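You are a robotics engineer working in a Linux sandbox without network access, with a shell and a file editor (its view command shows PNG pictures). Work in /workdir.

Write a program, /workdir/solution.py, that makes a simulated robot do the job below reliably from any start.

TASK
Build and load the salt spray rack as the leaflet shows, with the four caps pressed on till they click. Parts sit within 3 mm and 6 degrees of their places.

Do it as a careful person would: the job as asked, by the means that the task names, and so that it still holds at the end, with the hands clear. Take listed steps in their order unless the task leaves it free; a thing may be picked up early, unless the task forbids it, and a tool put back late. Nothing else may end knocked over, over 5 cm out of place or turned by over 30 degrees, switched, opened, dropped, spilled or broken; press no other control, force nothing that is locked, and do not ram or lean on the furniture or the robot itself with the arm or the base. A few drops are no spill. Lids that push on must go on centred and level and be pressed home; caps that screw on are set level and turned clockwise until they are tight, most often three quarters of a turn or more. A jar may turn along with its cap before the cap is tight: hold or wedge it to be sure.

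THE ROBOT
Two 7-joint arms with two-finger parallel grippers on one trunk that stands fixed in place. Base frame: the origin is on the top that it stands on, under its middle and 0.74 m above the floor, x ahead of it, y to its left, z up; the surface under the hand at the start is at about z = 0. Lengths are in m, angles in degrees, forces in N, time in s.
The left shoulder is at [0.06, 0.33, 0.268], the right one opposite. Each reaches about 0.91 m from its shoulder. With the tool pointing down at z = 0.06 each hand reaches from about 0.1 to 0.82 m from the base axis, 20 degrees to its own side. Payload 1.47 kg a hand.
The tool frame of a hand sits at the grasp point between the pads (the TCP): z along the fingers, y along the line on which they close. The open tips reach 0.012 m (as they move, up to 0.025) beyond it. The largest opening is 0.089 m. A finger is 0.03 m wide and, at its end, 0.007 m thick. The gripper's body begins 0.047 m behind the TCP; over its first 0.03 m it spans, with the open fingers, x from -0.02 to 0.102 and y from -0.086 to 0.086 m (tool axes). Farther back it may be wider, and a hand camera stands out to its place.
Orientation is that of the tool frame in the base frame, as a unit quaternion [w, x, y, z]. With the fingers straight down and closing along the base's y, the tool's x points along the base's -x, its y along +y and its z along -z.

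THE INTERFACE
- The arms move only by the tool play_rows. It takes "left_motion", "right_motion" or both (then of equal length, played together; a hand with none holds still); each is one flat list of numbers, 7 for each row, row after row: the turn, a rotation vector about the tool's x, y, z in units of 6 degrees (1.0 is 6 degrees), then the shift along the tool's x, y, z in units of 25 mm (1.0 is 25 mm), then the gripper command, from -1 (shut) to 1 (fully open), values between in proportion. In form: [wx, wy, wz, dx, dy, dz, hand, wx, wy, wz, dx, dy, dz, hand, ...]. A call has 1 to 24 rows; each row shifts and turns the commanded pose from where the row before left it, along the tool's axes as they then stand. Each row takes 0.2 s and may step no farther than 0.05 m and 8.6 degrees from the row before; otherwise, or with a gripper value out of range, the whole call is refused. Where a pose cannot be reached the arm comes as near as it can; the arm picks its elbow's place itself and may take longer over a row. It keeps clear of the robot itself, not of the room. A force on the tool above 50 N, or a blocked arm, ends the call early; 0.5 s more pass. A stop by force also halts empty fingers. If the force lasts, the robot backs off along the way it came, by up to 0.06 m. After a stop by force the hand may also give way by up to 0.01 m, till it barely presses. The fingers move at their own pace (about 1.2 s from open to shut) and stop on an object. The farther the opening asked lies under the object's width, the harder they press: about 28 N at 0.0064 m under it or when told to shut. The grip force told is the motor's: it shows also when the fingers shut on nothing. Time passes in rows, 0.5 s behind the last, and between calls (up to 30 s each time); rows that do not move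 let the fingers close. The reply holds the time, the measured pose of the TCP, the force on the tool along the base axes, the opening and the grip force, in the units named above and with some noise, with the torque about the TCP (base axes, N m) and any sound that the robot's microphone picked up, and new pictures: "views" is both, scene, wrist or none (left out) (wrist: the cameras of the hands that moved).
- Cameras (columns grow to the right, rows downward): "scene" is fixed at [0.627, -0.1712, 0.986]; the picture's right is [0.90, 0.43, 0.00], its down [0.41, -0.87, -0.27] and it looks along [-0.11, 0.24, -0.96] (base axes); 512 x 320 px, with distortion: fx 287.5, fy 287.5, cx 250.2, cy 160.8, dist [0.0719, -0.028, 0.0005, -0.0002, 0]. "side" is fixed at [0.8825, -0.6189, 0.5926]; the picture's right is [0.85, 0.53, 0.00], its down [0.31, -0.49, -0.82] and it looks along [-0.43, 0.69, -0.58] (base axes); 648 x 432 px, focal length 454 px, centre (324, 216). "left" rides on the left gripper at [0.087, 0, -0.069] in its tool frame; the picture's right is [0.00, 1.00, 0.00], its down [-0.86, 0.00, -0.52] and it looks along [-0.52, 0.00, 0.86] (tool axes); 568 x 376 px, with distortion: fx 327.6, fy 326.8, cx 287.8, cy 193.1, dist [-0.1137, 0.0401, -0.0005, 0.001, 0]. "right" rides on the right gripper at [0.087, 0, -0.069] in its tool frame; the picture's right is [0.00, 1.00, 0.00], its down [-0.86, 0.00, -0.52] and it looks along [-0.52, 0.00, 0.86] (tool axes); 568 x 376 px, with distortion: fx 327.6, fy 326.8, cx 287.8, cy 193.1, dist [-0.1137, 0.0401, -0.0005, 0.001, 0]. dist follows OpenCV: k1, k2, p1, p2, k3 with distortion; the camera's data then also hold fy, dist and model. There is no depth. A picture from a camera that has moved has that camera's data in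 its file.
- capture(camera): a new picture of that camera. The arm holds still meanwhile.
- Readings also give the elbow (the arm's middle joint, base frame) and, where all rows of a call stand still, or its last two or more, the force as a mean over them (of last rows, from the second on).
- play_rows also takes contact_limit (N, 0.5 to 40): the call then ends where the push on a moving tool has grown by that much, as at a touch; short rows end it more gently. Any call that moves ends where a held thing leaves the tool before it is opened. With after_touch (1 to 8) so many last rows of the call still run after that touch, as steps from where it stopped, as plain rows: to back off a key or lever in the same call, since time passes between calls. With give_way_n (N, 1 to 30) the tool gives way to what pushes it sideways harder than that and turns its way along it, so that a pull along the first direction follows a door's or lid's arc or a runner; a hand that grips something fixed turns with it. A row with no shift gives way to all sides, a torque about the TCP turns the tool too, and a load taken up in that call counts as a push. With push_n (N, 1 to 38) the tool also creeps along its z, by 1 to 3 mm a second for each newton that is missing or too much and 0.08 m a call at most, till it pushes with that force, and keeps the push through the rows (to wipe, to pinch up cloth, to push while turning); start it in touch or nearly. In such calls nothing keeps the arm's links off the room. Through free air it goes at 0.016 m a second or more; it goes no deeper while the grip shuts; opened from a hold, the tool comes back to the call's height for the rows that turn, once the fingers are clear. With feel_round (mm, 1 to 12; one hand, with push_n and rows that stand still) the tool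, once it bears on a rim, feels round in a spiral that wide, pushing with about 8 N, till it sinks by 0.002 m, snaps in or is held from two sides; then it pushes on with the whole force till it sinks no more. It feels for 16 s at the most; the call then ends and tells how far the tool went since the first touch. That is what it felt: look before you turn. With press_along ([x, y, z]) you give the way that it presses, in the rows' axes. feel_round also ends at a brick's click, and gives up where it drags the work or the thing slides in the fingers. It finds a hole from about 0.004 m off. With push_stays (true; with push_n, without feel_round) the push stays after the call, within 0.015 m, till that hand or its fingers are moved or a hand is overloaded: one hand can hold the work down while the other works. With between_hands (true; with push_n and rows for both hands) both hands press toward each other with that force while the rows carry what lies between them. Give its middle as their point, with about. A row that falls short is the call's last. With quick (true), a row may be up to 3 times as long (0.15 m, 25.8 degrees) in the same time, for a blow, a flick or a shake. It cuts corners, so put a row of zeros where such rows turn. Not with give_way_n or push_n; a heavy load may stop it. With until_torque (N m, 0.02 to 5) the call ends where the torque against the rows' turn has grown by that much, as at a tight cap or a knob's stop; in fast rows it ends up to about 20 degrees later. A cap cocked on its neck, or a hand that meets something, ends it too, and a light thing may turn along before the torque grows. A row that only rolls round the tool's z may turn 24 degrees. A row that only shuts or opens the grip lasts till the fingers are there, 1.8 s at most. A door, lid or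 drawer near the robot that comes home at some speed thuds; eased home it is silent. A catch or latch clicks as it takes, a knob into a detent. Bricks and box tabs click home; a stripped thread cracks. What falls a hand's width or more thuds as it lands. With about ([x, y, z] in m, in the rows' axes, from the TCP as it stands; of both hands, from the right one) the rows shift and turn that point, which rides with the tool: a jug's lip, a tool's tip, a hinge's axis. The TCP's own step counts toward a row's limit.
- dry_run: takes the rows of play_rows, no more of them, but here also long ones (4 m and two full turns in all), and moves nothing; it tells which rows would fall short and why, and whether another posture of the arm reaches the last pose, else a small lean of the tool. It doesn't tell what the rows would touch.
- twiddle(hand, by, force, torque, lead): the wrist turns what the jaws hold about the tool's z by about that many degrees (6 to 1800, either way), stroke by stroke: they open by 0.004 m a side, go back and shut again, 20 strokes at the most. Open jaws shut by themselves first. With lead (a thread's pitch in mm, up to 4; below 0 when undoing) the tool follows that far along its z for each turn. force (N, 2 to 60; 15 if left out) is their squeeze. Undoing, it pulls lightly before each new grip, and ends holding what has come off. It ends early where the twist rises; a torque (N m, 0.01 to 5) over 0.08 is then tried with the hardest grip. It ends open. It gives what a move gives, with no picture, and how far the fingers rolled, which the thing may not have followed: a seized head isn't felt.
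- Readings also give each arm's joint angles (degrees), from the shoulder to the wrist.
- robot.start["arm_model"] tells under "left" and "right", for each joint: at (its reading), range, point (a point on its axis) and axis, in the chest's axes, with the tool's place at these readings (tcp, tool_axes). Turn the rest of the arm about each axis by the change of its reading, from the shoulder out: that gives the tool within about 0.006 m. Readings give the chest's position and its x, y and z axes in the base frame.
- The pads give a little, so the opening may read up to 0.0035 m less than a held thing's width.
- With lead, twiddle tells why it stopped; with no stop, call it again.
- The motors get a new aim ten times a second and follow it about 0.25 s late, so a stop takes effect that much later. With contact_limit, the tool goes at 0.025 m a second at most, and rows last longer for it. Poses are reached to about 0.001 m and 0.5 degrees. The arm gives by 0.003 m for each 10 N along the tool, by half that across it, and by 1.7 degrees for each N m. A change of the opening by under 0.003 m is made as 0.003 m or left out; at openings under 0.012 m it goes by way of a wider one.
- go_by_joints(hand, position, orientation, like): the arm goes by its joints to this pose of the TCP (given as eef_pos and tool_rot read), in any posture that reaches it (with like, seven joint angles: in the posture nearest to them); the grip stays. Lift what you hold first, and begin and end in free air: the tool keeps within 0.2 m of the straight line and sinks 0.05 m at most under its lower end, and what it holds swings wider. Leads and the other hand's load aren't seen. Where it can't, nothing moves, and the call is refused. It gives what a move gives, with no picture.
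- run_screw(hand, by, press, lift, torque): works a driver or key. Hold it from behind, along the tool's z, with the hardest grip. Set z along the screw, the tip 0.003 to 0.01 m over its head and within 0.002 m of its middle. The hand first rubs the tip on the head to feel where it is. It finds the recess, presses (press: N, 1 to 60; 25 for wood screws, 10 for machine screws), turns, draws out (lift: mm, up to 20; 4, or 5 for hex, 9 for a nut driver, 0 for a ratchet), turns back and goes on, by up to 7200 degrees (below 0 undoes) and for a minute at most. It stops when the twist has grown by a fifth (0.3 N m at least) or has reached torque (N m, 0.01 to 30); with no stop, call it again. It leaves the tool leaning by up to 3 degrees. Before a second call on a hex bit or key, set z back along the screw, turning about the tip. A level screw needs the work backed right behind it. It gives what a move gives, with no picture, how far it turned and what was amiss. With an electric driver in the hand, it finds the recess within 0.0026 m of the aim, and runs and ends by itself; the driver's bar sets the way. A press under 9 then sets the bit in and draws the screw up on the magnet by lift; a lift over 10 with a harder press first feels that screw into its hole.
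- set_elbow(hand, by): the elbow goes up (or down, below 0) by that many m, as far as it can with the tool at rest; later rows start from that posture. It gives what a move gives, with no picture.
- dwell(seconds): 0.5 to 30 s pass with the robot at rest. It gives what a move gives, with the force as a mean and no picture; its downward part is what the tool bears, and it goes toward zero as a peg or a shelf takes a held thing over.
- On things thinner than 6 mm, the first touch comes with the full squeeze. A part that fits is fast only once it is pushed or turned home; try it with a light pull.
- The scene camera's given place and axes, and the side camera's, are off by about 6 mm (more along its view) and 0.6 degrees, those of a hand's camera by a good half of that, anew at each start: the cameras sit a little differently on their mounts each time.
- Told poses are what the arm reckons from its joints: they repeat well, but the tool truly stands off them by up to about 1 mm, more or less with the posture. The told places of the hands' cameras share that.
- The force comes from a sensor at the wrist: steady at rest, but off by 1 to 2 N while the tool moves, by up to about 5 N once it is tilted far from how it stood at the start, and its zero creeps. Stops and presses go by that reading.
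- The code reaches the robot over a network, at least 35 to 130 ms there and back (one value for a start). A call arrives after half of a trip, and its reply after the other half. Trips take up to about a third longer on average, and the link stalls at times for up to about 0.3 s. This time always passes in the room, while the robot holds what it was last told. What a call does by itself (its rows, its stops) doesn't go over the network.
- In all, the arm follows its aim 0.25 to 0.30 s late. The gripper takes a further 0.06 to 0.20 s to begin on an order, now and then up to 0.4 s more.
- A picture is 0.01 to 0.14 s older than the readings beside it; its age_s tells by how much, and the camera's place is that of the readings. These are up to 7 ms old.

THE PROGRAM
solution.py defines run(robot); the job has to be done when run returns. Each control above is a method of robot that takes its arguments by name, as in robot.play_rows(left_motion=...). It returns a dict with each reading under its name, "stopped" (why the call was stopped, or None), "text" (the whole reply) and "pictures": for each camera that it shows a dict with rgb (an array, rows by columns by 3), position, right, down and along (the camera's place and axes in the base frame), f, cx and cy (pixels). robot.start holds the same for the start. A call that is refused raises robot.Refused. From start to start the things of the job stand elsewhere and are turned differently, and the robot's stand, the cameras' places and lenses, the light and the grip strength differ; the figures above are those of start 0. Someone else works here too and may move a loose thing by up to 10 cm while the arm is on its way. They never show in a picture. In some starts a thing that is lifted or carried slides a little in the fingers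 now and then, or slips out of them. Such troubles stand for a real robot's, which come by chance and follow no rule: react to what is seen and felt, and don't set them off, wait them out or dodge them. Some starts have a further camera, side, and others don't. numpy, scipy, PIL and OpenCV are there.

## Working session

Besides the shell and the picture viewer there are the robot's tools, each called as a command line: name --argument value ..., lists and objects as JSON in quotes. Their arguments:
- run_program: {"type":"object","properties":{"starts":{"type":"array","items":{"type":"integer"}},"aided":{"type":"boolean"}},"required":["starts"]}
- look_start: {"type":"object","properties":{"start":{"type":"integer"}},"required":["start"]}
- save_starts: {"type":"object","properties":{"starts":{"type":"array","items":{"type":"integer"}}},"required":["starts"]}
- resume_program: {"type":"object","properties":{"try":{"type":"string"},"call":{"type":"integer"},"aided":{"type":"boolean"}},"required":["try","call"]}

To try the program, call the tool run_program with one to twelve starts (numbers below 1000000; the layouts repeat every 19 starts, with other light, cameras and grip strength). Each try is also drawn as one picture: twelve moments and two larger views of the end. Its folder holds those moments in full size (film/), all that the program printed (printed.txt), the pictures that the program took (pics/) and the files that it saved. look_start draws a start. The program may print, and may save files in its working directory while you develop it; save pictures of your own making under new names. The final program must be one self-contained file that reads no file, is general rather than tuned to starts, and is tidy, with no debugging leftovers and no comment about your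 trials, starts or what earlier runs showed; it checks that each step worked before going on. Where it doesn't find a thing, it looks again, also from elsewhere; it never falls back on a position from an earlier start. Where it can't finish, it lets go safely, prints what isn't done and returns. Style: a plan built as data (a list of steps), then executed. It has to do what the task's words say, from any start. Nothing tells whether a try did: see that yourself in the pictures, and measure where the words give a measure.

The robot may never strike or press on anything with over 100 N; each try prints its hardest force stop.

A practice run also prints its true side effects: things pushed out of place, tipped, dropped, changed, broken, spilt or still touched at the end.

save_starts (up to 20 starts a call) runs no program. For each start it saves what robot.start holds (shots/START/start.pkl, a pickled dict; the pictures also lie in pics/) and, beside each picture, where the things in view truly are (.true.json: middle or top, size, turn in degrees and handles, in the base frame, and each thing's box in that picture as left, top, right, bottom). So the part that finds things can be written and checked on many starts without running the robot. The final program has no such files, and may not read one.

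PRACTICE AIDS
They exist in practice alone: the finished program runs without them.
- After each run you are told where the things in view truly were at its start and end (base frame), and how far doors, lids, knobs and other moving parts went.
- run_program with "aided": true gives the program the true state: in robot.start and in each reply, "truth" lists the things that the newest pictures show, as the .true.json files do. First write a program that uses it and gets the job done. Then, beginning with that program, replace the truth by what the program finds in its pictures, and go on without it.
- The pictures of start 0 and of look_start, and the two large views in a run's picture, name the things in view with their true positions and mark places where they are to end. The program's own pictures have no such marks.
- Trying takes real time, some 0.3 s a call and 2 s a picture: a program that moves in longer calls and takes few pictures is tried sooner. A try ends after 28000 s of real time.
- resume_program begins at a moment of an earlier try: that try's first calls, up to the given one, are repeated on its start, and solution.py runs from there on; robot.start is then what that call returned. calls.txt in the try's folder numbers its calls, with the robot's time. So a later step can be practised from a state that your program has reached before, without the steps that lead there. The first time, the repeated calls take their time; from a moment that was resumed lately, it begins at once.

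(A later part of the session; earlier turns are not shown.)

View /workdir/tmp/v.png

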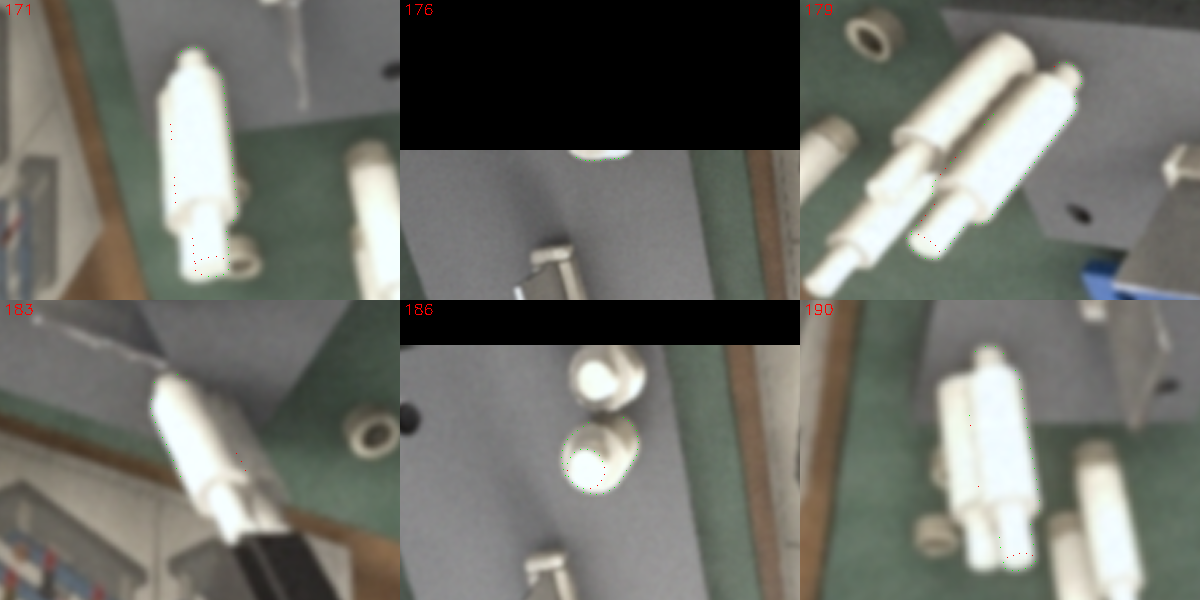

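```bash
cd /workdir && wc src/*.py && cat src/a_geometry.py src/b_parts.py src/c_vision.py
```

```text
  148   663  5223 src/a_geometry.py
  240  1572 11959 src/b_parts.py
  340  2161 17734 src/c_vision.py
  176   920  7952 src/d_arm.py
  158   981  8423 src/e_bench.py
  221  1320 11458 src/f_job.py
  430  2694 23275 src/g_build.py
 1713 10311 86024 total
"""Builds and loads the salt spray rack with two arms and their hand cameras.

PLAN lists the leaflet's steps. For each of them the part is found, taken,
stood upright if need be, put in and checked. Lengths are in m, angles in
degrees, and a pose is a 4 x 4 matrix in the robot's base frame.
"""
from collections import Counter
from contextlib import suppress
from dataclasses import dataclass, field, replace
from functools import lru_cache
from itertools import combinations, compress, groupby, islice, product

import cv2
import numpy as np
from numpy.linalg import inv, norm
from scipy.spatial import cKDTree
from scipy.spatial.distance import cdist
from scipy.spatial.transform import Rotation

# ------------------------------------------------------------------ geometry

X, Y, Z = np.eye(3)


def pose(position=(0, 0, 0), rotation=np.eye(3)):
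    result = np.eye(4)
    result[:3, :3], result[:3, 3] = rotation, position
    return result


def shift(x=0.0, y=0.0, z=0.0):
    return pose((x, y, z))


def turn(axis, degrees):
    return pose(rotation=Rotation.from_rotvec(np.radians(degrees) * axis).as_matrix())


def apply(transform, points):
    return points @ transform[:3, :3].T + transform[:3, 3]


def unit(vector):
    return vector / np.maximum(norm(vector, axis=-1, keepdims=True), 1e-12)


def angle(a, b):
    return np.degrees(np.arccos(np.clip(unit(a) @ unit(b), -1, 1)))


def rotation_vector(transform):
    return Rotation.from_matrix(transform[:3, :3]).as_rotvec()


def nudged(transform, step):
    """The pose moved by a shift and a rotation vector, both in its own axes."""
    return transform @ pose(step[:3], Rotation.from_rotvec(step[3:]).as_matrix())


def difference(a, b):
    """The step that nudges pose a into pose b."""
    relative = inv(a) @ b
    return np.r_[relative[:3, 3], rotation_vector(relative)]


def swing(a, b):
    """The least rotation that brings direction a onto direction b."""
    return turn(unit(np.cross(a, b)), angle(a, b))


def levelled(transform, height):
    """The pose set upright at a height, with its heading kept."""
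    return pose((*transform[:2, 3], height), (swing(transform[:3, 2], Z) @ transform)[:3, :3])


def ramp(value, low, high):
    return np.clip((value - low) / (high - low), 0, 1)


class Prism:
    """A convex solid between two heights, with a polygon for its section."""

    def __init__(self, corners, bottom, top):
        self.corners, self.bottom, self.top = np.array(corners, float), bottom, top
        self.vertices = np.array([(*c, z) for z in {bottom, top} for c in self.corners])
        along = unit(np.roll(self.corners, -1, 0) - self.corners)
        self.normals = np.c_[along[:, 1], -along[:, 0]]
        self.offsets = (self.normals * self.corners).sum(1)

    def distance(self, points):
        """How far points lie outside it; below zero inside."""
        across = (points[:, :2] @ self.normals.T - self.offsets).max(1)
        upright = np.maximum(self.bottom - points[:, 2], points[:, 2] - self.top)
        outside = np.hypot(np.maximum(across, 0), np.maximum(upright, 0))
        return outside + np.minimum(np.maximum(across, upright), 0)

    def probes(self, grow):
        """A few points on each face of the solid, once it is grown or shrunk by that much."""
        middle = np.r_[self.corners.mean(0), (self.bottom + self.top) / 2]
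        half = np.maximum(np.ptp(self.vertices, axis=0) / 2 + grow, 0)
        if len(self.corners) == 4:
            faces = [np.roll((side, a, b), axis) for axis in range(3)
                     for side, a, b in product((-1, 1), (-0.6, 0, 0.6), (-0.5, 0.5))]
        else:
            ring = rod(2, 0, 0, sides=8).corners
            faces = [(*c, z) for c in ring for z in (-0.6, 0, 0.6)] + [(*c / 2, z) for c in ring[::2] for z in (-1, 1)]
        return middle + half * faces


def block(x0, x1, y0, y1, bottom, top):
    return Prism([(x0, y0), (x1, y0), (x1, y1), (x0, y1)], bottom, top)


def slab(width, length, bottom, top):
    return block(-width / 2, width / 2, -length / 2, length / 2, bottom, top)


def rod(diameter, bottom, top, sides=24, at=(0, 0)):
    round_about = np.arange(sides) * 2 * np.pi / sides
    return Prism(diameter / 2 * np.c_[np.cos(round_about), np.sin(round_about)] + at, bottom, top)


def distance(solids, points):
    return np.min([solid.distance(points) for solid in solids], axis=0)


def vertices_of(solids):
    return np.vstack([solid.vertices for solid in solids])


def skin(solids, spacing=0.004):
    """Points strewn evenly over the solids' surface."""
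    vertices = vertices_of(solids)
    low, size = vertices.min(0) - 0.001, np.ptp(vertices, axis=0) + 0.002
    points = low + size * (np.arange(40000)[:, None] * (0.819173, 0.671044, 0.549700) % 1)
    on_surface = abs(distance(solids, points)) < 0.001
    area = on_surface.mean() * size.prod() / 0.002
    return points[on_surface][:int(np.clip(area / spacing ** 2, 200, 2500))]


def lattice(area, step, height):
    """Points in rows and columns between two corners."""
    return np.stack(np.meshgrid(*(np.arange(a, b, step) for a, b in zip(*area)), [height]), -1)[:, :, 0]


def around(point, reach):
    return point[:2] - reach, point[:2] + reach


# ---------------------------------------------------------------------- hand

HAND = [block(-0.022, 0.024, -0.053, 0.053, -0.085, -0.047), block(-0.040, 0.040, -0.053, 0.053, -0.160, -0.085),
        block(-0.058, 0, -0.018, 0.018, -0.122, -0.082), block(0, 0.113, -0.017, 0.017, -0.125, -0.066),
        rod(0.100, -0.300, -0.160, sides=8)]
WIDEST = 0.0888


def finger_reach(opening):
    """How far the finger tips stand beyond the TCP."""
    return np.interp(opening, (0.022, 0.033, 0.045, 0.060, WIDEST), (0.0247, 0.0242, 0.0235, 0.0222, 0.012))


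@lru_cache(64)
def fingers(opening):
    """Both fingers with their knuckles, as solids in the tool frame."""
    tip, inner = finger_reach(opening), opening / 2
    spans = [(0.015, inner + 0.008, tip - 0.006, tip), (0.015, inner + 0.016, tip - 0.055, tip - 0.006),
             (0.019, 0.054 + 0.8 * inner, -0.075, tip - 0.055)]
    return [block(-half, half, *sorted((side * inner, side * outer)), low, high)
            for half, outer, low, high in spans for side in (-1, 1)]


@lru_cache(64)
def finger_ends(opening):
    """Points along the edges of the fingers' ends."""
    return np.vstack([np.linspace(a, b, 16) for solid in fingers(opening)[:4]
                      for a, b in combinations(solid.vertices, 2) if a[2] == b[2] == solid.top])


@dataclass(eq=False)
class Grasp:
    """A hold on a part: "top" can build it in, "foot" leaves the top to the other hand, "spare" only shifts it."""
    role: str
    pose: np.ndarray        # of the tool, in the part's frame
    width: float
    lean: float
    cost: float             # how much less sure it is than a straight, deep and centred hold


def grasps(role, touch, approach, closing, width, period, depths, aside=(0, 0, 0)):
    """The holds around a point, for each turn of the part, lean of the hand and place of that point on the pads."""
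    holds, spins = [], [turn(Z, spin) for spin in range(0, 360, period)]
    for flip, lean, depth, off in product((0,) if approach[2] else (0, 180), range(-36, 37, 12), depths, (0, -0.008, 0.008)):
        axes = pose(rotation=np.c_[np.cross(closing, approach), closing, approach]) @ turn(Z, flip)
        on_pad = aside @ axes[:3, :3] + (off, 0, depth - finger_reach(width))
        if abs(on_pad[0]) < 0.012:
            tool = pose(touch) @ axes @ turn(Y, lean) @ pose(on_pad)
            cost = abs(lean) / 25 + 0.7 * (depth < depths[0]) + 0.5 * bool(off)
            holds += [Grasp("spare" if off or abs(lean) > 24 else role, spin @ tool, width, lean, cost) for spin in spins]
    return holds


# --------------------------------------------------------------------- parts

MAT_TOP = 0.010
BASE_MIDDLE = MAT_TOP + 0.012
POST_HOLES = [(x, y) for x in (-0.045, 0.045) for y in (-0.095, 0.095)]
ON_ITS_SIDE = turn(Y, 90)
UPSIDE_DOWN = turn(X, 180)

# Mixes of red, green and blue that are higher inside an outline than outside.
ANY, LIGHT, DARK, STEELY = (0, 0, 0), (0.4, 0.3, 0.3), (-0.4, -0.3, -0.3), (0, 0, 1)
BLUE, NOT_BLUE, ORANGE, YELLOW, GREEN = (-1, 0, 1), (1, 0, -1), (1, -1, 0), (0, 1, -1), (-1, 1, 0)


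class Rest:
    """A way to lie or stand: the pose over the support, the range of its turns and what shows of it."""

    def __init__(self, where, period, colour, solids, grid=0.003, looks=None):
        self.pose, self.period, self.colour, self.grid, self.looks = where, period, colour, grid, looks
        self.inside = apply(where, np.vstack([solid.probes(-0.8 * grid) for solid in solids]))
        beside = np.vstack([solid.probes(1.3 * grid) for solid in solids])
        self.outside = apply(where, beside[distance(solids, beside) > grid / 2])


def tumbles(solids, colour, tilts, pitches=(0,), grid=0.004):
    """The slants at which a fallen thing may lean on others, as rests about its middle."""
    return [Rest(turn(Y, tilt) @ turn(X, pitch), 360, colour, solids, grid) for tilt, pitch in product(tilts, pitches)]


@dataclass(eq=False)
class Kind:
    """A sort of thing, in a frame at its middle whose z is up once it is built in."""
    name: str
    tint: tuple
    solids: list
    rests: list = field(default_factory=list)
    marks: list = field(default_factory=list)      # flat shapes on its top, each with its tint
    grasps: list = field(default_factory=list)
    period: int = 180                              # a turn about z after which it fits again
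    depth: float = 0.0                             # how far it sinks from the first touch to its seat
    socket: object = None                          # the kind of what takes it, in the same frame
    tumbles: list = field(default_factory=list)
    least: float = 0.42                            # the lowest score that it gets from close by

    def __post_init__(self):
        self.skin = skin(self.solids)
        self.vertices = vertices_of(self.solids)


@dataclass(eq=False)
class Thing:
    kind: Kind
    pose: np.ndarray
    score: float = 0.0
    looks: Kind = None      # what shows of it, if that is more than its own shape
    fallen: bool = False

    @property
    def position(self):
        return self.pose[:3, 3]

    @property
    def axis(self):
        return self.pose[:3, 2]

    @property
    def foot(self):
        return apply(self.pose, self.kind.vertices)[:, 2].min()

    @property
    def top(self):
        return apply(self.pose, self.kind.vertices)[:, 2].max()

    def distance(self, points):
        return distance(self.kind.solids, apply(inv(self.pose), points))

    def overlaps(self, other):
        return other.distance(apply(self.pose, self.kind.skin[:200] * 0.8)).min() < -0.001


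def base_kind():
    plate, slot = slab(0.130, 0.240, -0.012, 0.012), slab(0.016, 0.062, 0.012, 0.026)
    marks = [(rod(0.0125, 0.012, 0.012, at=at), DARK) for at in POST_HOLES]
    return Kind("base", ANY, [plate, slot], [Rest(shift(z=0.012), 180, "grey", [plate], 0.008)], marks)


def leaflet_kind():
    rest = Rest(shift(z=0.132) @ turn(Y, -29.5), 40, "paper", [slab(0.004, 0.420, -0.150, 0)], 0.012)
    return Kind("leaflet", LIGHT, [slab(0.004, 0.420, -0.150, 0.150)], [rest])


def coupon_kind():
    """Its faces mirror what is around, so a standing one is known by its bright top edge and by its holder."""
    solids, edge = [slab(0.003, 0.050, -0.035, 0.035)], slab(0.003, 0.050, 0.035, 0.035)
    rim, slit = slab(0.016, 0.062, -0.021, -0.021), slab(0.0045, 0.052, -0.021, -0.021)
    slot = Kind("slot", LIGHT, [slab(0.016, 0.062, -0.035, -0.021)], marks=[(slit, DARK)])
    in_holder = Kind("coupon in its holder", ANY, [slab(0.003, 0.050, -0.021, 0.035), rim], marks=[(edge, STEELY)])
    rests = [Rest(shift(z=0.035), 180, "streak", [edge], 0.002, in_holder),
             *(Rest(shift(z=0.0015) @ ON_ITS_SIDE, 180, colour, solids, 0.004) for colour in ("grey", "glossy"))]
    holds = [*grasps("top", 0.020 * Z, -Z, X, 0.003, 180, [0.010]),
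             *grasps("foot", -0.012 * Z, X, Y, 0.050, 180, [0.009, 0.003]),
             *grasps("spare", 0.012 * Z, X, Y, 0.050, 180, [0.009, 0.003]),
             *grasps("spare", 0 * Z, X, Z, 0.070, 180, [0.003])]
    return Kind("coupon", ANY, solids, rests, [(edge, STEELY)], holds, 180, 0.014, slot, tumbles(solids, "grey", (45, 70), (0, 90)))


def post_kind():
    solids = [rod(0.012, -0.048, -0.034), rod(0.022, -0.034, 0.026), rod(0.012, 0.026, 0.048)]
    rests = [Rest(shift(z=0.048), 0, "white", solids), Rest(shift(z=0.011) @ ON_ITS_SIDE, 360, "white", solids)]
    holds = [*grasps("top", 0.015 * Z, -Z, Y, 0.022, 15, [0.010]),
             *grasps("foot", -0.018 * Z, X, Y, 0.022, 15, [0.006, 0.002]),
             *grasps("spare", 0.012 * Z, X, Y, 0.022, 15, [0.006, 0.002]),
             *grasps("spare", 0.043 * Z, X, Y, 0.012, 15, [0.005]),
             *grasps("spare", -0.051 * Z, X, Y, 0.012, 15, [0.005], aside=-0.004 * Z)]
    hole = Kind("hole", DARK, [rod(0.0125, -0.034, -0.034)])
    return Kind("post", ANY, solids, rests, [(rod(0.012, 0.048, 0.048), LIGHT)], holds, 15, 0.014, hole, tumbles(solids, "white", range(10, 180, 20)))


def rail_kind():
    solids = [slab(0.034, 0.230, -0.005, 0.005)]
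    holes = [(rod(size, 0.005, 0.005, at=(0, side * y)), NOT_BLUE)
             for size, y in ((0.013, 0.095), (0.0175, 0.045)) for side in (-1, 1)]
    rests = [Rest(where, 180, "blue", solids, 0.005) for where in (shift(z=0.013), shift(z=0.005), shift(z=0.017) @ ON_ITS_SIDE)]
    holds = [*grasps("top", 0 * Z, -Z, X, 0.034, 180, [0.004, 0.001]),
             *grasps("foot", 0.04 * Y, X, Z, 0.010, 180, [0.008]),
             *(grasp for y in (0.035, 0.07, 0.1) for grasp in grasps("spare", y * Y, -Z, X, 0.034, 180, [0.003]))]
    ends = [(0, -0.095), (0, 0.095)]
    posts = Kind("posts", ANY, [rod(*size, at=at) for at in ends for size in ((0.022, -0.065, -0.005), (0.012, -0.005, 0.017))],
                 marks=[(rod(0.012, 0.017, 0.017, at=at), LIGHT) for at in ends])
    return Kind("rail", BLUE, solids, rests, holes, holds, 180, 0.022, posts, tumbles(solids, "blue", (0, 45, 135), (0, 12, 24), 0.006))


def cap_kind():
    solids = [rod(0.021, -0.0085, 0.0035), rod(0.022, 0.0035, 0.0085)]
    rests = [Rest(shift(z=0.0085), 0, "orange", solids), Rest(shift(z=0.011) @ ON_ITS_SIDE, 180, "orange", solids)]
    holds = [*grasps("top", 0.0055 * Z, -Z, Y, 0.022, 15, [0.0065, 0.003]),
             *grasps("foot", -0.0055 * Z, Z, Y, 0.021, 15, [0.003]),
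             *grasps("foot", -0.0055 * Z, X, Y, 0.021, 15, [0.007, 0.004], aside=-0.0115 * Z),
             *grasps("spare", 0 * Z, X, Y, 0.021, 15, [0.004]),
< truncated lines 350-466 >
...se, which could pass for a part's."""
        solids = [apply(thing.pose, solid.vertices) for thing in things for solid in thing.kind.solids]
        self.cover = np.full_like(self.bare, -1)
        for corners in sorted(solids, key=lambda corners: corners[:, 2].max()):
            self.paint(corners, corners[:, 2].max() - 0.002)
        for base in (thing for thing in things if thing.kind is BASE):
            plate = apply(base.pose, BASE.solids[0].vertices)
            self.paint(plate[plate[:, 2] > base.position[2]], plate[:, 2].max() + 0.006, filled=False)
        self.cover = np.maximum(self.cover, self.bare)

    def lookup(self, image, pixels):
        column = np.clip(pixels[..., 0] + 0.5, 0, image.shape[1] - 1).astype(int)
        row = np.clip(pixels[..., 1] + 0.5, 0, image.shape[0] - 1).astype(int)
        return image[row, column]

    def sees(self, points):
        return self.lookup(self.cover, self.project(points)) < points[..., 2]

    def likeness(self, colour):
        """For each pixel, from 0 to 1, how well it has that colour."""
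        if colour not in self.maps:
            self.maps = {colour: colour_map(self.rgb, colour)}
        return self.maps[colour]


def local_mean(image, weights):
    return (cv2.blur(image * weights, (151, 151)) + 1) / (cv2.blur(weights, (151, 151)) + 0.01)


def colour_map(rgb, colour):
    red, green, blue = cv2.split(rgb)
    level = np.maximum(np.maximum(red, green), blue) + 10
    redness, yellowness = (red - green) / level, (green - blue) / level
    neutral = ramp(redness, -0.07, -0.03) * ramp(redness, 0.15, 0.10) * ramp(yellowness, -0.14, -0.08)
    maps = {
        "blue": lambda: ramp(redness + yellowness, -0.14, -0.26),
        "orange": lambda: ramp(redness, 0.24, 0.32),
        "yellow": lambda: ramp(yellowness - 0.6 * np.maximum(redness, 0), 0.13, 0.20),
        "green": lambda: ramp(redness, -0.03, -0.06) * ramp(yellowness, 0.02, 0.05) * ramp(yellowness, 0.2, 0.16),
        "grey": lambda: ramp(abs(redness + yellowness), 0.16, 0.11) * ramp(yellowness - redness, 0.13, 0.08),
        "white": lambda: neutral * ramp(level, 90, 120) * (0.4 + 0.6 * ramp(yellowness + level / 5000, 0.04, 0.06)),
        "paper": lambda: cv2.morphologyEx(cv2.medianBlur(ramp(maps["white"](), 0.5, 0.8), 5), cv2.MORPH_CLOSE, np.ones((41, 41))),
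        "black": lambda: np.maximum(neutral * ramp(level, 130, 90), ramp(level, 60, 45)),
        "glossy": lambda: maps["grey"]() * ramp(level / local_mean(level, maps["grey"]() * (level > 70) * (level < 215)), 1.1, 1.25),
        "streak": lambda: ramp(cv2.morphologyEx(blue, cv2.MORPH_TOPHAT, np.ones((11, 11))), 8, 26)}
    return maps[colour]()


def agreement(colour, views, points, unseen=0.3):
    """How well, from 0 to 1, the views agree that a point has that colour."""
    points = np.float32(points)
    votes, voters = np.full(points.shape[:-1], 0.6 * unseen, np.float32), np.full(points.shape[:-1], 0.6, np.float32)
    for view in views:
        pixels = view.project(points)
        say = (view.lookup(view.cover, pixels) < points[..., 2]) * view.lookup(view.say, pixels)
        votes += say * view.lookup(view.likeness(colour), pixels)
        voters += say
    return votes / voters


def guesses(rest, views, spots):
    """Poses, each with a rough score, in which a thing may rest this way on one of the spots."""
    middle = rest.inside.mean(0)
    size = norm((rest.inside - middle)[:, :2], axis=1).max()
    ring = rod(2 * size + 0.015, *[rest.inside[:, 2].max()] * 2, sides=8).vertices
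    here = agreement(rest.colour, views, spots + middle)
    spots, here = spots[here > 0.42], here[here > 0.42]
    contrast = here - agreement(rest.colour, views, spots[:, None] + ring).mean(1)
    spots = spots[np.argsort(-contrast)[:min((contrast > 0.15).sum(), 1500)]]
    for yaw in np.arange(-rest.period / 2, rest.period / 2 + 0.1, np.clip(np.degrees(1.5 * rest.grid / size), 4, 15)):
        turned = turn(Z, yaw)
        likely = spots[agreement(rest.colour, views, spots[:, None] + apply(turned, rest.inside[::7])).mean(1) > 0.42]
        inside, outside = (agreement(rest.colour, views, likely[:, None] + apply(turned, probes)).mean(1)
                           for probes in (rest.inside, rest.outside))
        for score, spot in zip(inside - outside, likely):
            if score > 0.12:
                yield score, pose(spot) @ turned @ rest.pose


def search(kind, all_rests, views, ground, count):
    """The likeliest sites of such things, each with the best guesses for the ways to rest there."""
    for _, rests in groupby(all_rests, lambda rest: rest.colour):
        ranked = sorted(((score, where, rest) for rest in rests
                         for score, where in guesses(rest, views, ground(rest.grid))), key=lambda guess: -guess[0])
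        for _ in range(count):
            if not ranked:
                break
            best, first, rest = ranked[0]
            skins = np.vstack([apply(guess[1], kind.skin[:12]) for guess in ranked])
            same = Thing(kind, first).distance(skins).reshape(-1, 12).mean(1) < 2.5 * rest.grid
            ways = {}
            for score, where, rest in compress(ranked, same):
                if score > 0.7 * best and len(ways) < 8:
                    ways.setdefault((rest, round(where[2, 3], 3), round(angle(where[:3, 2], first[:3, 2]) / 60)), (rest, where))
            yield list(ways.values())
            ranked = list(compress(ranked, ~same))


def outline(thing, view, marks=True):
    """Points in sight on a thing's outline and around its marks, with their outward normals and tints."""
    kind, focal = thing.looks or thing.kind, view.lens["f"]
    facing = (view.pose[:3, 3] - thing.position) @ thing.axis > 0
    shapes = [(solid, kind.tint) for solid in kind.solids] + (kind.marks if marks and facing else [])
    hulls, loops, result = [], [], []
    for solid, _ in shapes:
        vertices = apply(thing.pose, solid.vertices)
        flat = view.flatten(vertices)[0] * focal
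        order = cv2.convexHull(np.float32(flat), returnPoints=False).ravel()
        after = np.roll(order, -1)
        lengths = norm(flat[after] - flat[order], axis=1)
        normals = unit(flat[after] - flat[order])[:, ::-1] * (1, -1)
        ends = np.cumsum(lengths)
        count = int(np.clip(ends[-1] / 2.5, 12, 100))
        stations = (np.arange(count) + 0.5) * ends[-1] / count
        side = np.searchsorted(ends, stations)
        share = ((ends[side] - stations) / lengths[side])[:, None]
        hulls.append((normals, (normals * flat[order]).sum(1)))
        loops.append((vertices[order[side]] * share + vertices[after[side]] * (1 - share), normals[side]))
    for index, (points, normals) in enumerate(loops):
        keep = view.sees(points)
        if index < len(kind.solids):
            flat = view.flatten(points)[0] * focal
            for sides, offsets in hulls[:index] + hulls[index + 1:]:
                keep &= (flat @ sides.T - offsets).max(1) > 1
        result.append((points[keep], normals[keep], np.tile(shapes[index][1], (keep.sum(), 1))))
    return [np.vstack(column) for column in zip(*result)]


def find_edges(thing, view, reach):
    """For the outline's points: how many pixels outward the picture has the edge, and how clear that is."""
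    points, normals, tints = outline(thing, view)
    if not len(points):
        return points, normals, np.zeros(0), np.zeros(0)
    steps = np.arange(-reach - 1, reach + 1.01, 0.5)
    across = view.flatten(points)[0][:, None] + normals[:, None] * steps[:, None] / view.lens["f"]
    profile = cv2.remap(view.rgb, np.float32(view.pixels(across)), None, cv2.INTER_CUBIC)
    slope = profile[:, :-2] - profile[:, 2:]
    strength = np.where(tints.any(1)[:, None], (slope * tints[:, None]).sum(2), norm(slope, axis=2) / np.sqrt(3))
    steps, rows = steps[2:-2], np.arange(len(points))
    before, here, after = strength[:, :-2], strength[:, 1:-1], strength[:, 2:]
    peaks = here * (here >= before) * (here > after) * np.exp(-(steps / reach) ** 2)
    best = peaks.argmax(1)
    before, here, after = before[rows, best], here[rows, best], after[rows, best]
    offsets = steps[best] + 0.25 * (after - before) / np.maximum(2 * here - before - after, 1e-6)
    clarity = ramp(here, 2, 8) * (peaks[rows, best] > 0)
    return points, normals, np.where(clarity > 0, offsets, 0), clarity


def sensitivity(frame, points, gradient):
    """How the offsets change as the points are carried along by a nudge of a frame."""
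    return np.c_[gradient @ frame[:3, :3], np.cross(points - frame[:3, 3], gradient) @ frame[:3, :3]]


def stiffness(thing, slack, frame=np.eye(4)):
    """The weight of a thing's former pose, from its slack in mm and degrees along a frame's axes."""
    into = np.kron(np.eye(2), frame[:3, :3].T @ thing.pose[:3, :3])
    return into.T @ np.diag((np.array(slack) * np.repeat((0.001, np.pi / 180), 3)) ** -2.0) @ into


def fit(things, views, slacks, reaches=(5, 4, 3, 2, 2, 2), frame=np.eye(4), camera=None):
    """Draws the things' outlines onto the edges in the views; with a camera, also finds how that sits."""
    former = [(thing.pose, stiffness(thing, slack, frame)) for thing, slack in zip(things, np.reshape(slacks, (-1, 6)))]
    size = 6 * len(things) + 6
    for reach in reaches:
        matrix, pull = np.zeros((size, size)), np.zeros(size)
        matrix[-6:, -6:] = np.diag(np.repeat((0.004, 0.008), 3) ** -2.0)
        if camera:
            pull[-6:] = -matrix[-6:, -6:] @ camera.error
        for index, (thing, (start, weight)) in enumerate(zip(things, former)):
            own = slice(6 * index, 6 * index + 6)
            matrix[own, own] += weight
            pull[own] -= weight @ difference(start, thing.pose)
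            matched = total = 0
            for view in views:
                points, normals, offsets, clarity = find_edges(thing, view, reach)
                flat, depth = view.flatten(points)
                gradient = np.c_[normals, -(normals * flat).sum(1)] @ view.pose[:3, :3].T
                gradient *= view.lens["f"] / depth[:, None]
                rows = np.zeros((len(points), size))
                rows[:, own] = sensitivity(thing.pose, points, gradient)
                if view.camera is camera:
                    rows[:, -6:] = -sensitivity(view.pose, points, gradient)
                trust = 0.5 * clarity / (1 + (offsets / (0.4 * reach)) ** 2)
                matrix += rows.T @ (rows * trust[:, None])
                pull += rows.T @ (trust * offsets)
                matched += (clarity * (abs(offsets) < 1.2)).sum()
                total += len(points)
            thing.score = matched / max(total, 20)
        step = np.linalg.solve(matrix, pull).reshape(-1, 6)
        for thing, own in zip(things, step):
            thing.pose = nudged(thing.pose, own)
        if camera:
            camera.error += step[-1]
            for view in views:
                view.place()


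def spill(thing, colour, views):
    """How much of what lies just outside a thing's outline has that colour too."""
    samples = [0]
    for view in views:
        points, normals, _ = outline(thing, view, marks=False)
        beyond = view.pixels(view.flatten(points)[0] + 4 * normals / view.lens["f"])
        samples += list(view.lookup(view.likeness(colour), beyond))
    return np.mean(samples)


RESTING = (5, 5, 1, 0.5, 0.5, 15)
LOOSE = (5, 5, 5, 10, 10, 15)


def settle(kind, rest, where, views, slack):
    """A guess drawn onto the pictures, scored by its edges and by its colour."""
    thing = Thing(kind, where, looks=rest.looks)
    views = [view for view in views if view.sees(apply(where, kind.skin[:50])).any()]
    fit([thing], views, slack, np.linspace(2000 * rest.grid, 2, 7))
    inside = agreement(rest.colour, views, apply(thing.pose @ inv(rest.pose), rest.inside)).mean()
    thing.score *= ramp(inside - spill(thing, rest.colour, views), 0.1, 0.5) * (1 if len(views) > 1 else 0.5)
    return thing


def detect(kind, rests, views, ground, count, slack=RESTING):
    """All that looks like this kind of thing in these rests on some ground."""
    for ways in search(kind, rests, views, ground, count):
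        fits = [(settle(kind, rest, where, views, slack), rest) for rest, where in ways]
        thing, rest = max(fits, key=lambda pair: pair[0].score)
        leaning = settle(kind, rest, thing.pose, views, LOOSE)
        yield leaning if leaning.score > thing.score + 0.1 else thing


def slid(thing, views):
    """The best fit of a thing within a few mm along its length, where a single fit may catch on a wrong end."""
    lengthwise = np.eye(3)[np.ptp(thing.kind.vertices, axis=0).argmax() if abs(thing.axis[2]) < 0.5 else 1]
    tries = [Thing(thing.kind, thing.pose @ pose(by * lengthwise), looks=thing.looks) for by in (0, -0.003, 0.003, -0.006, 0.006)]
    for seen in tries:
        fit([seen], views, RESTING, (4, 3, 2, 2))
    best = max(tries, key=lambda seen: seen.score)
    return replace(best, score=thing.score) if best.score > tries[0].score + 0.02 else thing


def mouth_cue(cap, view):
    """Above zero if a view shows a cap's dark mouth at its -z end or a closed face at the other, else below."""
    sight = unit(view.pose[:3, 3] - cap.position) @ cap.axis
    middle, rim = (apply(cap.pose, rod(size, *[0.0085 * np.sign(sight)] * 2, sides=12).vertices) for size in (0.005, 0.017))
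    dark, bright = (np.median(view.lookup(view.rgb[..., 0], view.project(ring))) for ring in (middle, rim))
    return np.sign(sight) * ramp(abs(sight), 0.35, 0.9) * view.sees(middle).all() * np.clip(dark / bright - 0.85, -0.15, 0.15)


def groove_cue(cap, view):
    """Above zero if a view shows the groove around a cap toward its +z end, below zero if toward the other."""
    ring = rod(0.021, 0, 0).vertices
    ring = ring[unit(ring) @ unit(apply(inv(cap.pose), view.pose[:3, 3])) > 0.45]
    ring = ring[view.sees(apply(cap.pose, ring))]
    if len(ring) < 3:
        return 0
    side = apply(cap.pose, ring + np.linspace(-0.006, 0.006, 25)[:, None, None] * Z)
    profile = cv2.remap(view.rgb[..., 0], np.float32(view.project(side)), None, cv2.INTER_CUBIC).mean(1)
    dips = 1 - profile[4:-4] / np.minimum(profile[:-8], profile[8:])
    return max(dips[-6:].max(), 0) - max(dips[:6].max(), 0)


def righted(cap, views):
    """A cap's best fit, with its closed end at +z: by its outline alone, it may stand or lie in several ways."""
    def verdict(seen):
        return np.mean([mouth_cue(seen, view) + groove_cue(seen, view) for view in views])

    ways = [np.eye(4)] + [turn(Z, yaw) @ ON_ITS_SIDE for yaw in range(0, 180, 30)]
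    tries = [Thing(CAP, cap.pose)] + [Thing(CAP, pose(cap.position) @ way) for way in ways]
    for seen in tries:
        fit([seen], views, (2, 2, 2, 3, 3, 15))
    best = max(tries, key=lambda seen: seen.score + 2 * abs(verdict(seen)) + 0.05 * (seen is tries[0]))
    return replace(best, pose=best.pose @ turn(X, 180 * (verdict(best) < 0)))
```

```bash
cd /workdir && cat src/d_arm.py src/e_bench.py
```

```text
# ---------------------------------------------------------------------- arms

UPPER_ARM, FOREARM, WRIST_OFFSET, TOOL_LENGTH = 0.2977, 0.3512, 0.076, 0.247
POINTING_DOWN = turn(X, 180)
SLANT = 25      # between the fingers and the line of sight to what is looked at


class Trouble(Exception):
    """Something went wrong that another look and another try may mend."""


class Dropped(Trouble):
    """The held part has left the fingers."""


class Lost(Trouble):
    """A loose part is no longer where it was seen."""

    def __init__(self, thing):
        super().__init__(f"the {thing.kind.name} is not where it was")
        self.thing = thing


class DeadEnd(Trouble):
    """Something that few more tries are worth spending on."""


def in_rows(start, goal):
    """The way from one pose to another, in steps that a row can take."""
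    step = difference(start, goal)
    count = int(max(norm(step[:3]) / 0.045, np.degrees(norm(step[3:])) / 8)) + 1
    return [nudged(start, step * index / count) for index in range(1, count)] + [goal]


class Arm:
    """One arm with its hand and camera. The robot's rows are steps on from the pose in `at`."""

    def __init__(self, robot, name, readings):
        self.robot, self.name, self.readings = robot, name, readings
        self.shoulder = np.add(readings["chest position"], readings["arm_model"][name]["point"][0])
        self.side = np.sign(self.shoulder[1])
        self.at, self.asked = self.measured, WIDEST
        self.camera = Camera()
        self.mount = inv(self.at) @ camera_pose(readings["pictures"][name])
        self.home = pose((0.42, 0.50 * self.side, 0.36)) @ turn(Z, 20 * self.side) @ POINTING_DOWN
        self.held = self.grasp = self.rested = None      # the held thing has its pose in the tool frame
        self.clicks = 0

    def read(self, what):
        return np.array(self.readings[f"{self.name}_{what}"])

    @property
    def measured(self):
        return pose(self.read("eef_pos"), Rotation.from_quat(np.roll(self.read("tool_rot"), -1)).as_matrix())

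    @property
    def opening(self):
        return float(self.read("opening"))

    @property
    def load(self):
        """The held thing, where it is now."""
        return Thing(self.held.kind, self.measured @ self.held.pose)

    def outward(self, position, pointing=-Z):
        """The level direction from the shoulder to the wrist."""
        return unit((position - TOOL_LENGTH * pointing - self.shoulder) * (1, 1, 0))

    def untwisted(self, position, pointing):
        """The tool pose for which the last joint stands at about the middle of its range."""
        x, y, _ = self.outward(position, pointing)
        return pose(position) @ swing(-Z, pointing) @ turn(Z, np.degrees(np.arctan2(y, x))) @ POINTING_DOWN

    def twist(self, tool):
        return np.degrees(difference(self.untwisted(tool[:3, 3], tool[:3, 2]), tool)[5])

    def joints(self, tool):
        """Shoulder, elbow and wrist with the elbow up, and how far short of its full stretch the arm is."""
        pointing, outward = tool[:3, 2], self.outward(tool[:3, 3], tool[:3, 2])
        flange = tool[:3, 3] - TOOL_LENGTH * pointing
        along = unit(flange - self.shoulder) - 0.3 * Z
        wrist = flange - WRIST_OFFSET * unit(along - pointing * (along @ pointing))
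        span = norm(wrist - self.shoulder)
        bend = np.arccos(np.clip((UPPER_ARM ** 2 + span ** 2 - FOREARM ** 2) / (2 * UPPER_ARM * span), -1, 1))
        rise = np.arcsin((wrist - self.shoulder)[2] / span) + bend
        elbow = self.shoulder + UPPER_ARM * (np.cos(rise) * outward + np.sin(rise) * Z)
        return self.shoulder, elbow, wrist, UPPER_ARM + FOREARM - span

    def reaches(self, tool):
        _, _, wrist, spare = self.joints(tool)
        return 0.012 < spare < 0.535 and norm((wrist - self.shoulder)[:2]) > 0.08 and abs(self.twist(tool)) < 145

    def strain(self, tool):
        """How awkward a pose is, from 0 to about 1."""
        spare = self.joints(tool)[3]
        stretched, folded, crossed = ramp(spare, 0.06, 0.01), ramp(spare, 0.48, 0.535), ramp(-tool[1, 3] * self.side, 0.2, 0.35)
        return (stretched + folded + ramp(abs(self.twist(tool)), 60, 145)) / 2 + 2 * crossed

    def path(self, start, goal, stride=0.04):
        """Poses from one to another, with the last joint turning the way that stays within its range."""
        twists = self.twist(start), self.twist(goal)
        turning = angle(start[:3, 2], goal[:3, 2]) + abs(twists[1] - twists[0])
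        turning += angle(*(self.outward(end[:3, 3], end[:3, 2]) for end in (start, goal)))
        count = int(max(norm(goal[:3, 3] - start[:3, 3]) / stride, turning / 7)) + 1
        poses = []
        for share in np.arange(1, count) / count:
            blend = start + share * (goal - start)
            poses.append(self.untwisted(blend[:3, 3], unit(blend[:3, 2])) @ turn(Z, np.interp(share, (0, 1), twists)))
        return poses + [goal]

    def viewpoint(self, target, heading, away, lean=0, slant=SLANT):
        """The tool pose that has the camera look at a spot, toward a heading and from that far away."""
        tool = turn(np.cross(self.outward(target), Z), lean) @ turn(Z, heading + 180) @ POINTING_DOWN
        return pose(target - apply(tool, self.mount[:3, 3] + away * apply(turn(Y, -slant), Z))) @ tool

    def rows(self, poses):
        steps = [difference(a, b) for a, b in zip([self.at] + poses, poses)]
        grip = np.clip(2 * self.asked / WIDEST - 1, -1, 1)
        return {f"{self.name}_motion": [float(number) for step in steps
                                        for number in (*np.degrees(step[3:]) / 6, *step[:3] / 0.025, grip)]}

    def can_follow(self, poses):
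        stride = len(poses) // 24 + 1
        return "fall short" not in self.robot.dry_run(**self.rows(poses[::-stride][::-1]))["text"]

    def play(self, poses, **options):
        """Moves through the poses. Tells whether it got to the end without being stopped."""
        poses = [row for a, b in zip([self.at] + poses, poses) for row in in_rows(a, b)]
        for first in range(0, len(poses), 24):
            batch = poses[first:first + 24]
            reply = self.robot.play_rows(**self.rows(batch), views="none", **options)
            self.readings.update(reply)
            self.clicks += any(sound in str(reply.get("heard")) for sound in ("snap", "click"))
            self.at = self.measured if reply["stopped"] else batch[-1]
            if self.held and ("left the tool" in str(reply["stopped"]) or self.opening < self.grasp.width * 0.4):
                raise Dropped(f"the {self.held.kind.name} left the fingers")
            if reply["stopped"]:
                return False
        return True

    def move(self, goal, stride=0.04, **options):
        return self.play(self.path(self.at, goal, stride), **options)

    def hone(self, goal):
        """Moves to a pose, then takes out what the readings still show it to be off by."""
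        self.move(goal, 0.015)
        for _ in range(3):
            error = difference(self.measured, goal)
            if norm(error[:2]) < 0.00035 and abs(error[2]) < 0.001 and norm(error[3:]) < 0.004:
                break
            self.at = self.measured
            self.move(goal)

    def open(self, opening=WIDEST):
        self.held = None
        if opening != self.asked:
            self.asked = opening
            self.play([self.at])

    def shut(self):
        self.asked = 0
        self.play([self.at])
        self.play([self.at])

    def feel_round(self):
        self.play([self.at] * 2, push_n=9, feel_round=4)
        self.at = self.measured

    def raise_elbow(self):
        if self.read("elbow")[2] < self.joints(self.at)[1][2] - 0.04:
            self.readings.update(self.robot.set_elbow(hand=self.name, by=0.25))

    def look(self):
        return View(self.robot.capture(camera=self.name)["pictures"][self.name], self.camera, self.mount, self.opening)


# --------------------------------------------------------------------- bench

BENCH = (0.12, -0.60), (0.82, 0.56)
HAND_SKIN = skin(HAND + fingers(0.022))
FINGER_SKIN = skin(fingers(0.022)[:4], 0.002)


class Bench:
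    """What is known to be where: the base, the leaflet, the board under the kit and the parts."""

    def __init__(self):
        self.base = self.leaflet = self.mat = None
        self.loose, self.built = [], {}
        self.clutter = self.at_first = np.zeros((0, 3))

    @property
    def things(self):
        return [thing for thing in (self.base, self.leaflet) if thing] + self.loose + list(self.built.values())

    def others(self, *things):
        return [other for other in self.things if other not in things]

    def seat(self, step):
        return self.base.pose @ shift(z=0.012) @ pose(step.place)

    def chart_mat(self, views):
        """Finds the green board, and takes whatever unknown stands on it for clutter to keep off."""
        for view in views:
            view.allow_for(self.things)
        spots = lattice(BENCH, 0.003, MAT_TOP)
        green = agreement("green", views, spots, 0.5)
        sure = cv2.morphologyEx(np.uint8(green > 0.7), cv2.MORPH_OPEN, np.ones((5, 5))) > 0
        if not sure.any():
            raise Trouble("the kit board is not in sight")
        middle, size, yaw = cv2.minAreaRect(np.float32(spots[sure][:, :2]))
        self.mat = Thing(MAT, shift(*middle) @ turn(Z, yaw + 90 * (size[0] > size[1])))
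        fit([self.mat], [view for view in views if view.pose[2, 3] > 0.35], (3, 3, 0.1, 0.1, 0.1, 1))
        spots, taken = spots.reshape(-1, 3), cv2.morphologyEx(np.uint8(green < 0.3), cv2.MORPH_OPEN, np.ones((2, 2))).ravel() > 0
        for thing in self.loose:
            if thing.position[2] > 0.035:       # a tall part hides the holder that it stands in
                taken |= thing.distance(spots + 0.015 * Z) < 0.006
        taken = spots[taken & (self.off_mat(spots) < -0.008)]
        self.clutter = np.vstack([taken + height * Z for height in (0.005, 0.015, 0.025)])
        self.at_first = self.cloud()

    def off_mat(self, points):
        """How far outside the board's edge points lie, as seen from above."""
        return (abs(apply(inv(self.mat.pose), points)[:, :2]) - MAT.vertices[:, :2].max(0)).max(1)

    def ground(self, area, *without):
        """For a spacing, gives the spots within an area on which a thing may rest."""
        def spots_at(spacing):
            spots = lattice(np.clip(area, *BENCH), spacing, 0).reshape(-1, 3)
            edge = self.off_mat(spots)
            levels = [spots[edge > -0.01], spots[edge < 0.01] + MAT_TOP * Z]
            for thing in self.others(*without):
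                if thing.kind in (BASE, RAIL):
                    top = spots + (thing.position[2] + thing.kind.solids[0].top) * Z
                    levels.append(top[thing.distance(top) < 0.005])
            return np.vstack(levels)
        return spots_at

    def carry_rack(self, motion):
        """Books that the base has slid over the board, with all that is on it."""
        motion = levelled(motion @ self.base.pose, BASE_MIDDLE) @ inv(self.base.pose)
        for thing in (self.base, *self.built.values()):
            thing.pose = motion @ thing.pose

    def cloud(self, *without):
        """Points on everything that is in the way, but for these things."""
        clutter = self.clutter
        for thing in without:
            clutter = clutter[thing.distance(clutter) > 0.004]
        return np.vstack([clutter, -Z] + [apply(thing.pose, thing.kind.skin) for thing in self.others(*without)])

    def room(self, arm, tool, opening, cloud, held=None):
        """How much room the hand, what it holds and the arm have at a pose."""
        local, solids = apply(inv(tool), cloud), HAND + fingers(opening)
        local = np.vstack([local[norm(local + 0.11 * Z, axis=1) < 0.23], Z])
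        gaps = [distance(solids, local).min(), apply(tool, vertices_of(HAND))[:, 2].min() - MAT_TOP]
        if held:
            gaps.append(held.distance(local).min())
        if self.leaflet:
            shoulder, elbow, wrist, _ = arm.joints(tool)
            links = np.vstack([np.linspace(shoulder, elbow, 10)[3:], np.linspace(elbow, wrist, 12)])
            gaps.append(self.leaflet.distance(links).min() - 0.055)
            gaps.append(self.leaflet.distance(apply(tool, vertices_of(solids))).min() - 0.004)
        return min(gaps)

    def tips_over_floor(self, tool, opening):
        """How far the ends of the fingers stay above the top or the board, whichever is under them."""
        tips = apply(tool, finger_ends(opening))
        return (tips[:, 2] - MAT_TOP * (self.off_mat(tips) < 0.0015)).min()

    def free_spots(self, arms):
        """Places on the board that are and were bare, those first that have room and that both arms reach well."""
        spots, cloud = lattice(BENCH, 0.02, MAT_TOP).reshape(-1, 3), np.vstack([self.cloud(), self.at_first])
        spots = spots[self.off_mat(spots) < -0.02]
        room = (cdist(spots[:, :2], cloud[:, :2]) - 0.3 * np.minimum(cloud[:, 2], 0.12)).min(1)
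        spots, room = spots[room > 0.015], room[room > 0.015]
        reach = np.max([norm(spots - arm.shoulder, axis=1) for arm in arms], axis=0)
        return spots[np.argsort(reach + 0.25 * ramp(room, 0.045, 0.015) + 0.12 * ramp(self.off_mat(spots), -0.055, -0.02))]

    def next_step(self, kind):
        return next(step for step in PLAN if step.kind is kind and step not in self.built)

    def by_the_rack(self, thing):
        """Whether a part has fallen where it gets harder to take as the rack grows."""
        return thing.fallen and self.base.distance(thing.position[None] * (1, 1, 0) + BASE_MIDDLE * Z)[0] < 0.03

    def in_the_way(self, step):
        """The loose parts that lie where the part of a step has to go."""
        way = np.vstack([apply(shift(z=lift) @ self.seat(step), step.kind.skin[:200]) for lift in (0, step.kind.depth, 0.08)])
        return [thing for thing in self.loose if thing.distance(way).min() < 0.01]

    def missing(self, kind):
        return sum(step.kind is kind for step in PLAN) - sum(thing.kind is kind for thing in self.things)

    def likenesses(self, kind, views, area, count, *without, fallen=False):
        """What may be loose parts of a kind within an area, the best first. Fallen ones may also lean anywhere."""
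        def space(spacing):
            return np.vstack([lattice(np.clip(area, *BENCH), spacing, z).reshape(-1, 3) for z in np.arange(0.012, 0.12, 0.005)])

        known, distinct = self.others(*without), []
        for view in views:
            view.allow_for(known)
        found = list(detect(kind, kind.rests, views, self.ground(area, *without), count))
        if fallen and not any(thing.score > 0.75 for thing in found):
            found += detect(kind, kind.tumbles, views, space, count, LOOSE)
        for thing in sorted(found, key=lambda thing: -thing.score):
            if not any(map(thing.overlaps, known + distinct)):
                distinct.append(thing)
        return distinct

    def adopt(self, kind, views):
        """Looks through the views for the parts of a kind that are not accounted for."""
        found = self.likenesses(kind, views, BENCH, 2 * self.missing(kind) + 2)
        self.loose += [thing for thing in found[:self.missing(kind)] if thing.score > 0.3]

    def recognise(self, thing, views):
        """A loose part as the views show it at or near its place, or None."""
        found = self.likenesses(thing.kind, views, around(thing.position, 0.035), 2, thing, fallen=thing.fallen)
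        unmoved = Thing(thing.kind, thing.pose, looks=thing.looks)
        if not found or found[0].score < 0.6:
            fit([unmoved], views, (3, 3, 3, 6, 6, 10), (7, 5, 4, 3, 2, 2))
            found += [unmoved] if unmoved.score > 0.6 else []
        best = max(found, key=lambda seen: seen.score, default=None)
        return slid(best, views) if best and best.score > thing.kind.least else None

    def track(self, thing, views, slack, reaches=(7, 5, 4, 3, 2, 2), frame=np.eye(4)):
        """A thing as the views show it near where it was, with how well they do."""
        for view in views:
            view.allow_for(self.others(thing))
        seen = Thing(thing.kind, thing.pose, looks=thing.looks)
        fit([seen], views, slack, reaches, frame)
        return seen
```

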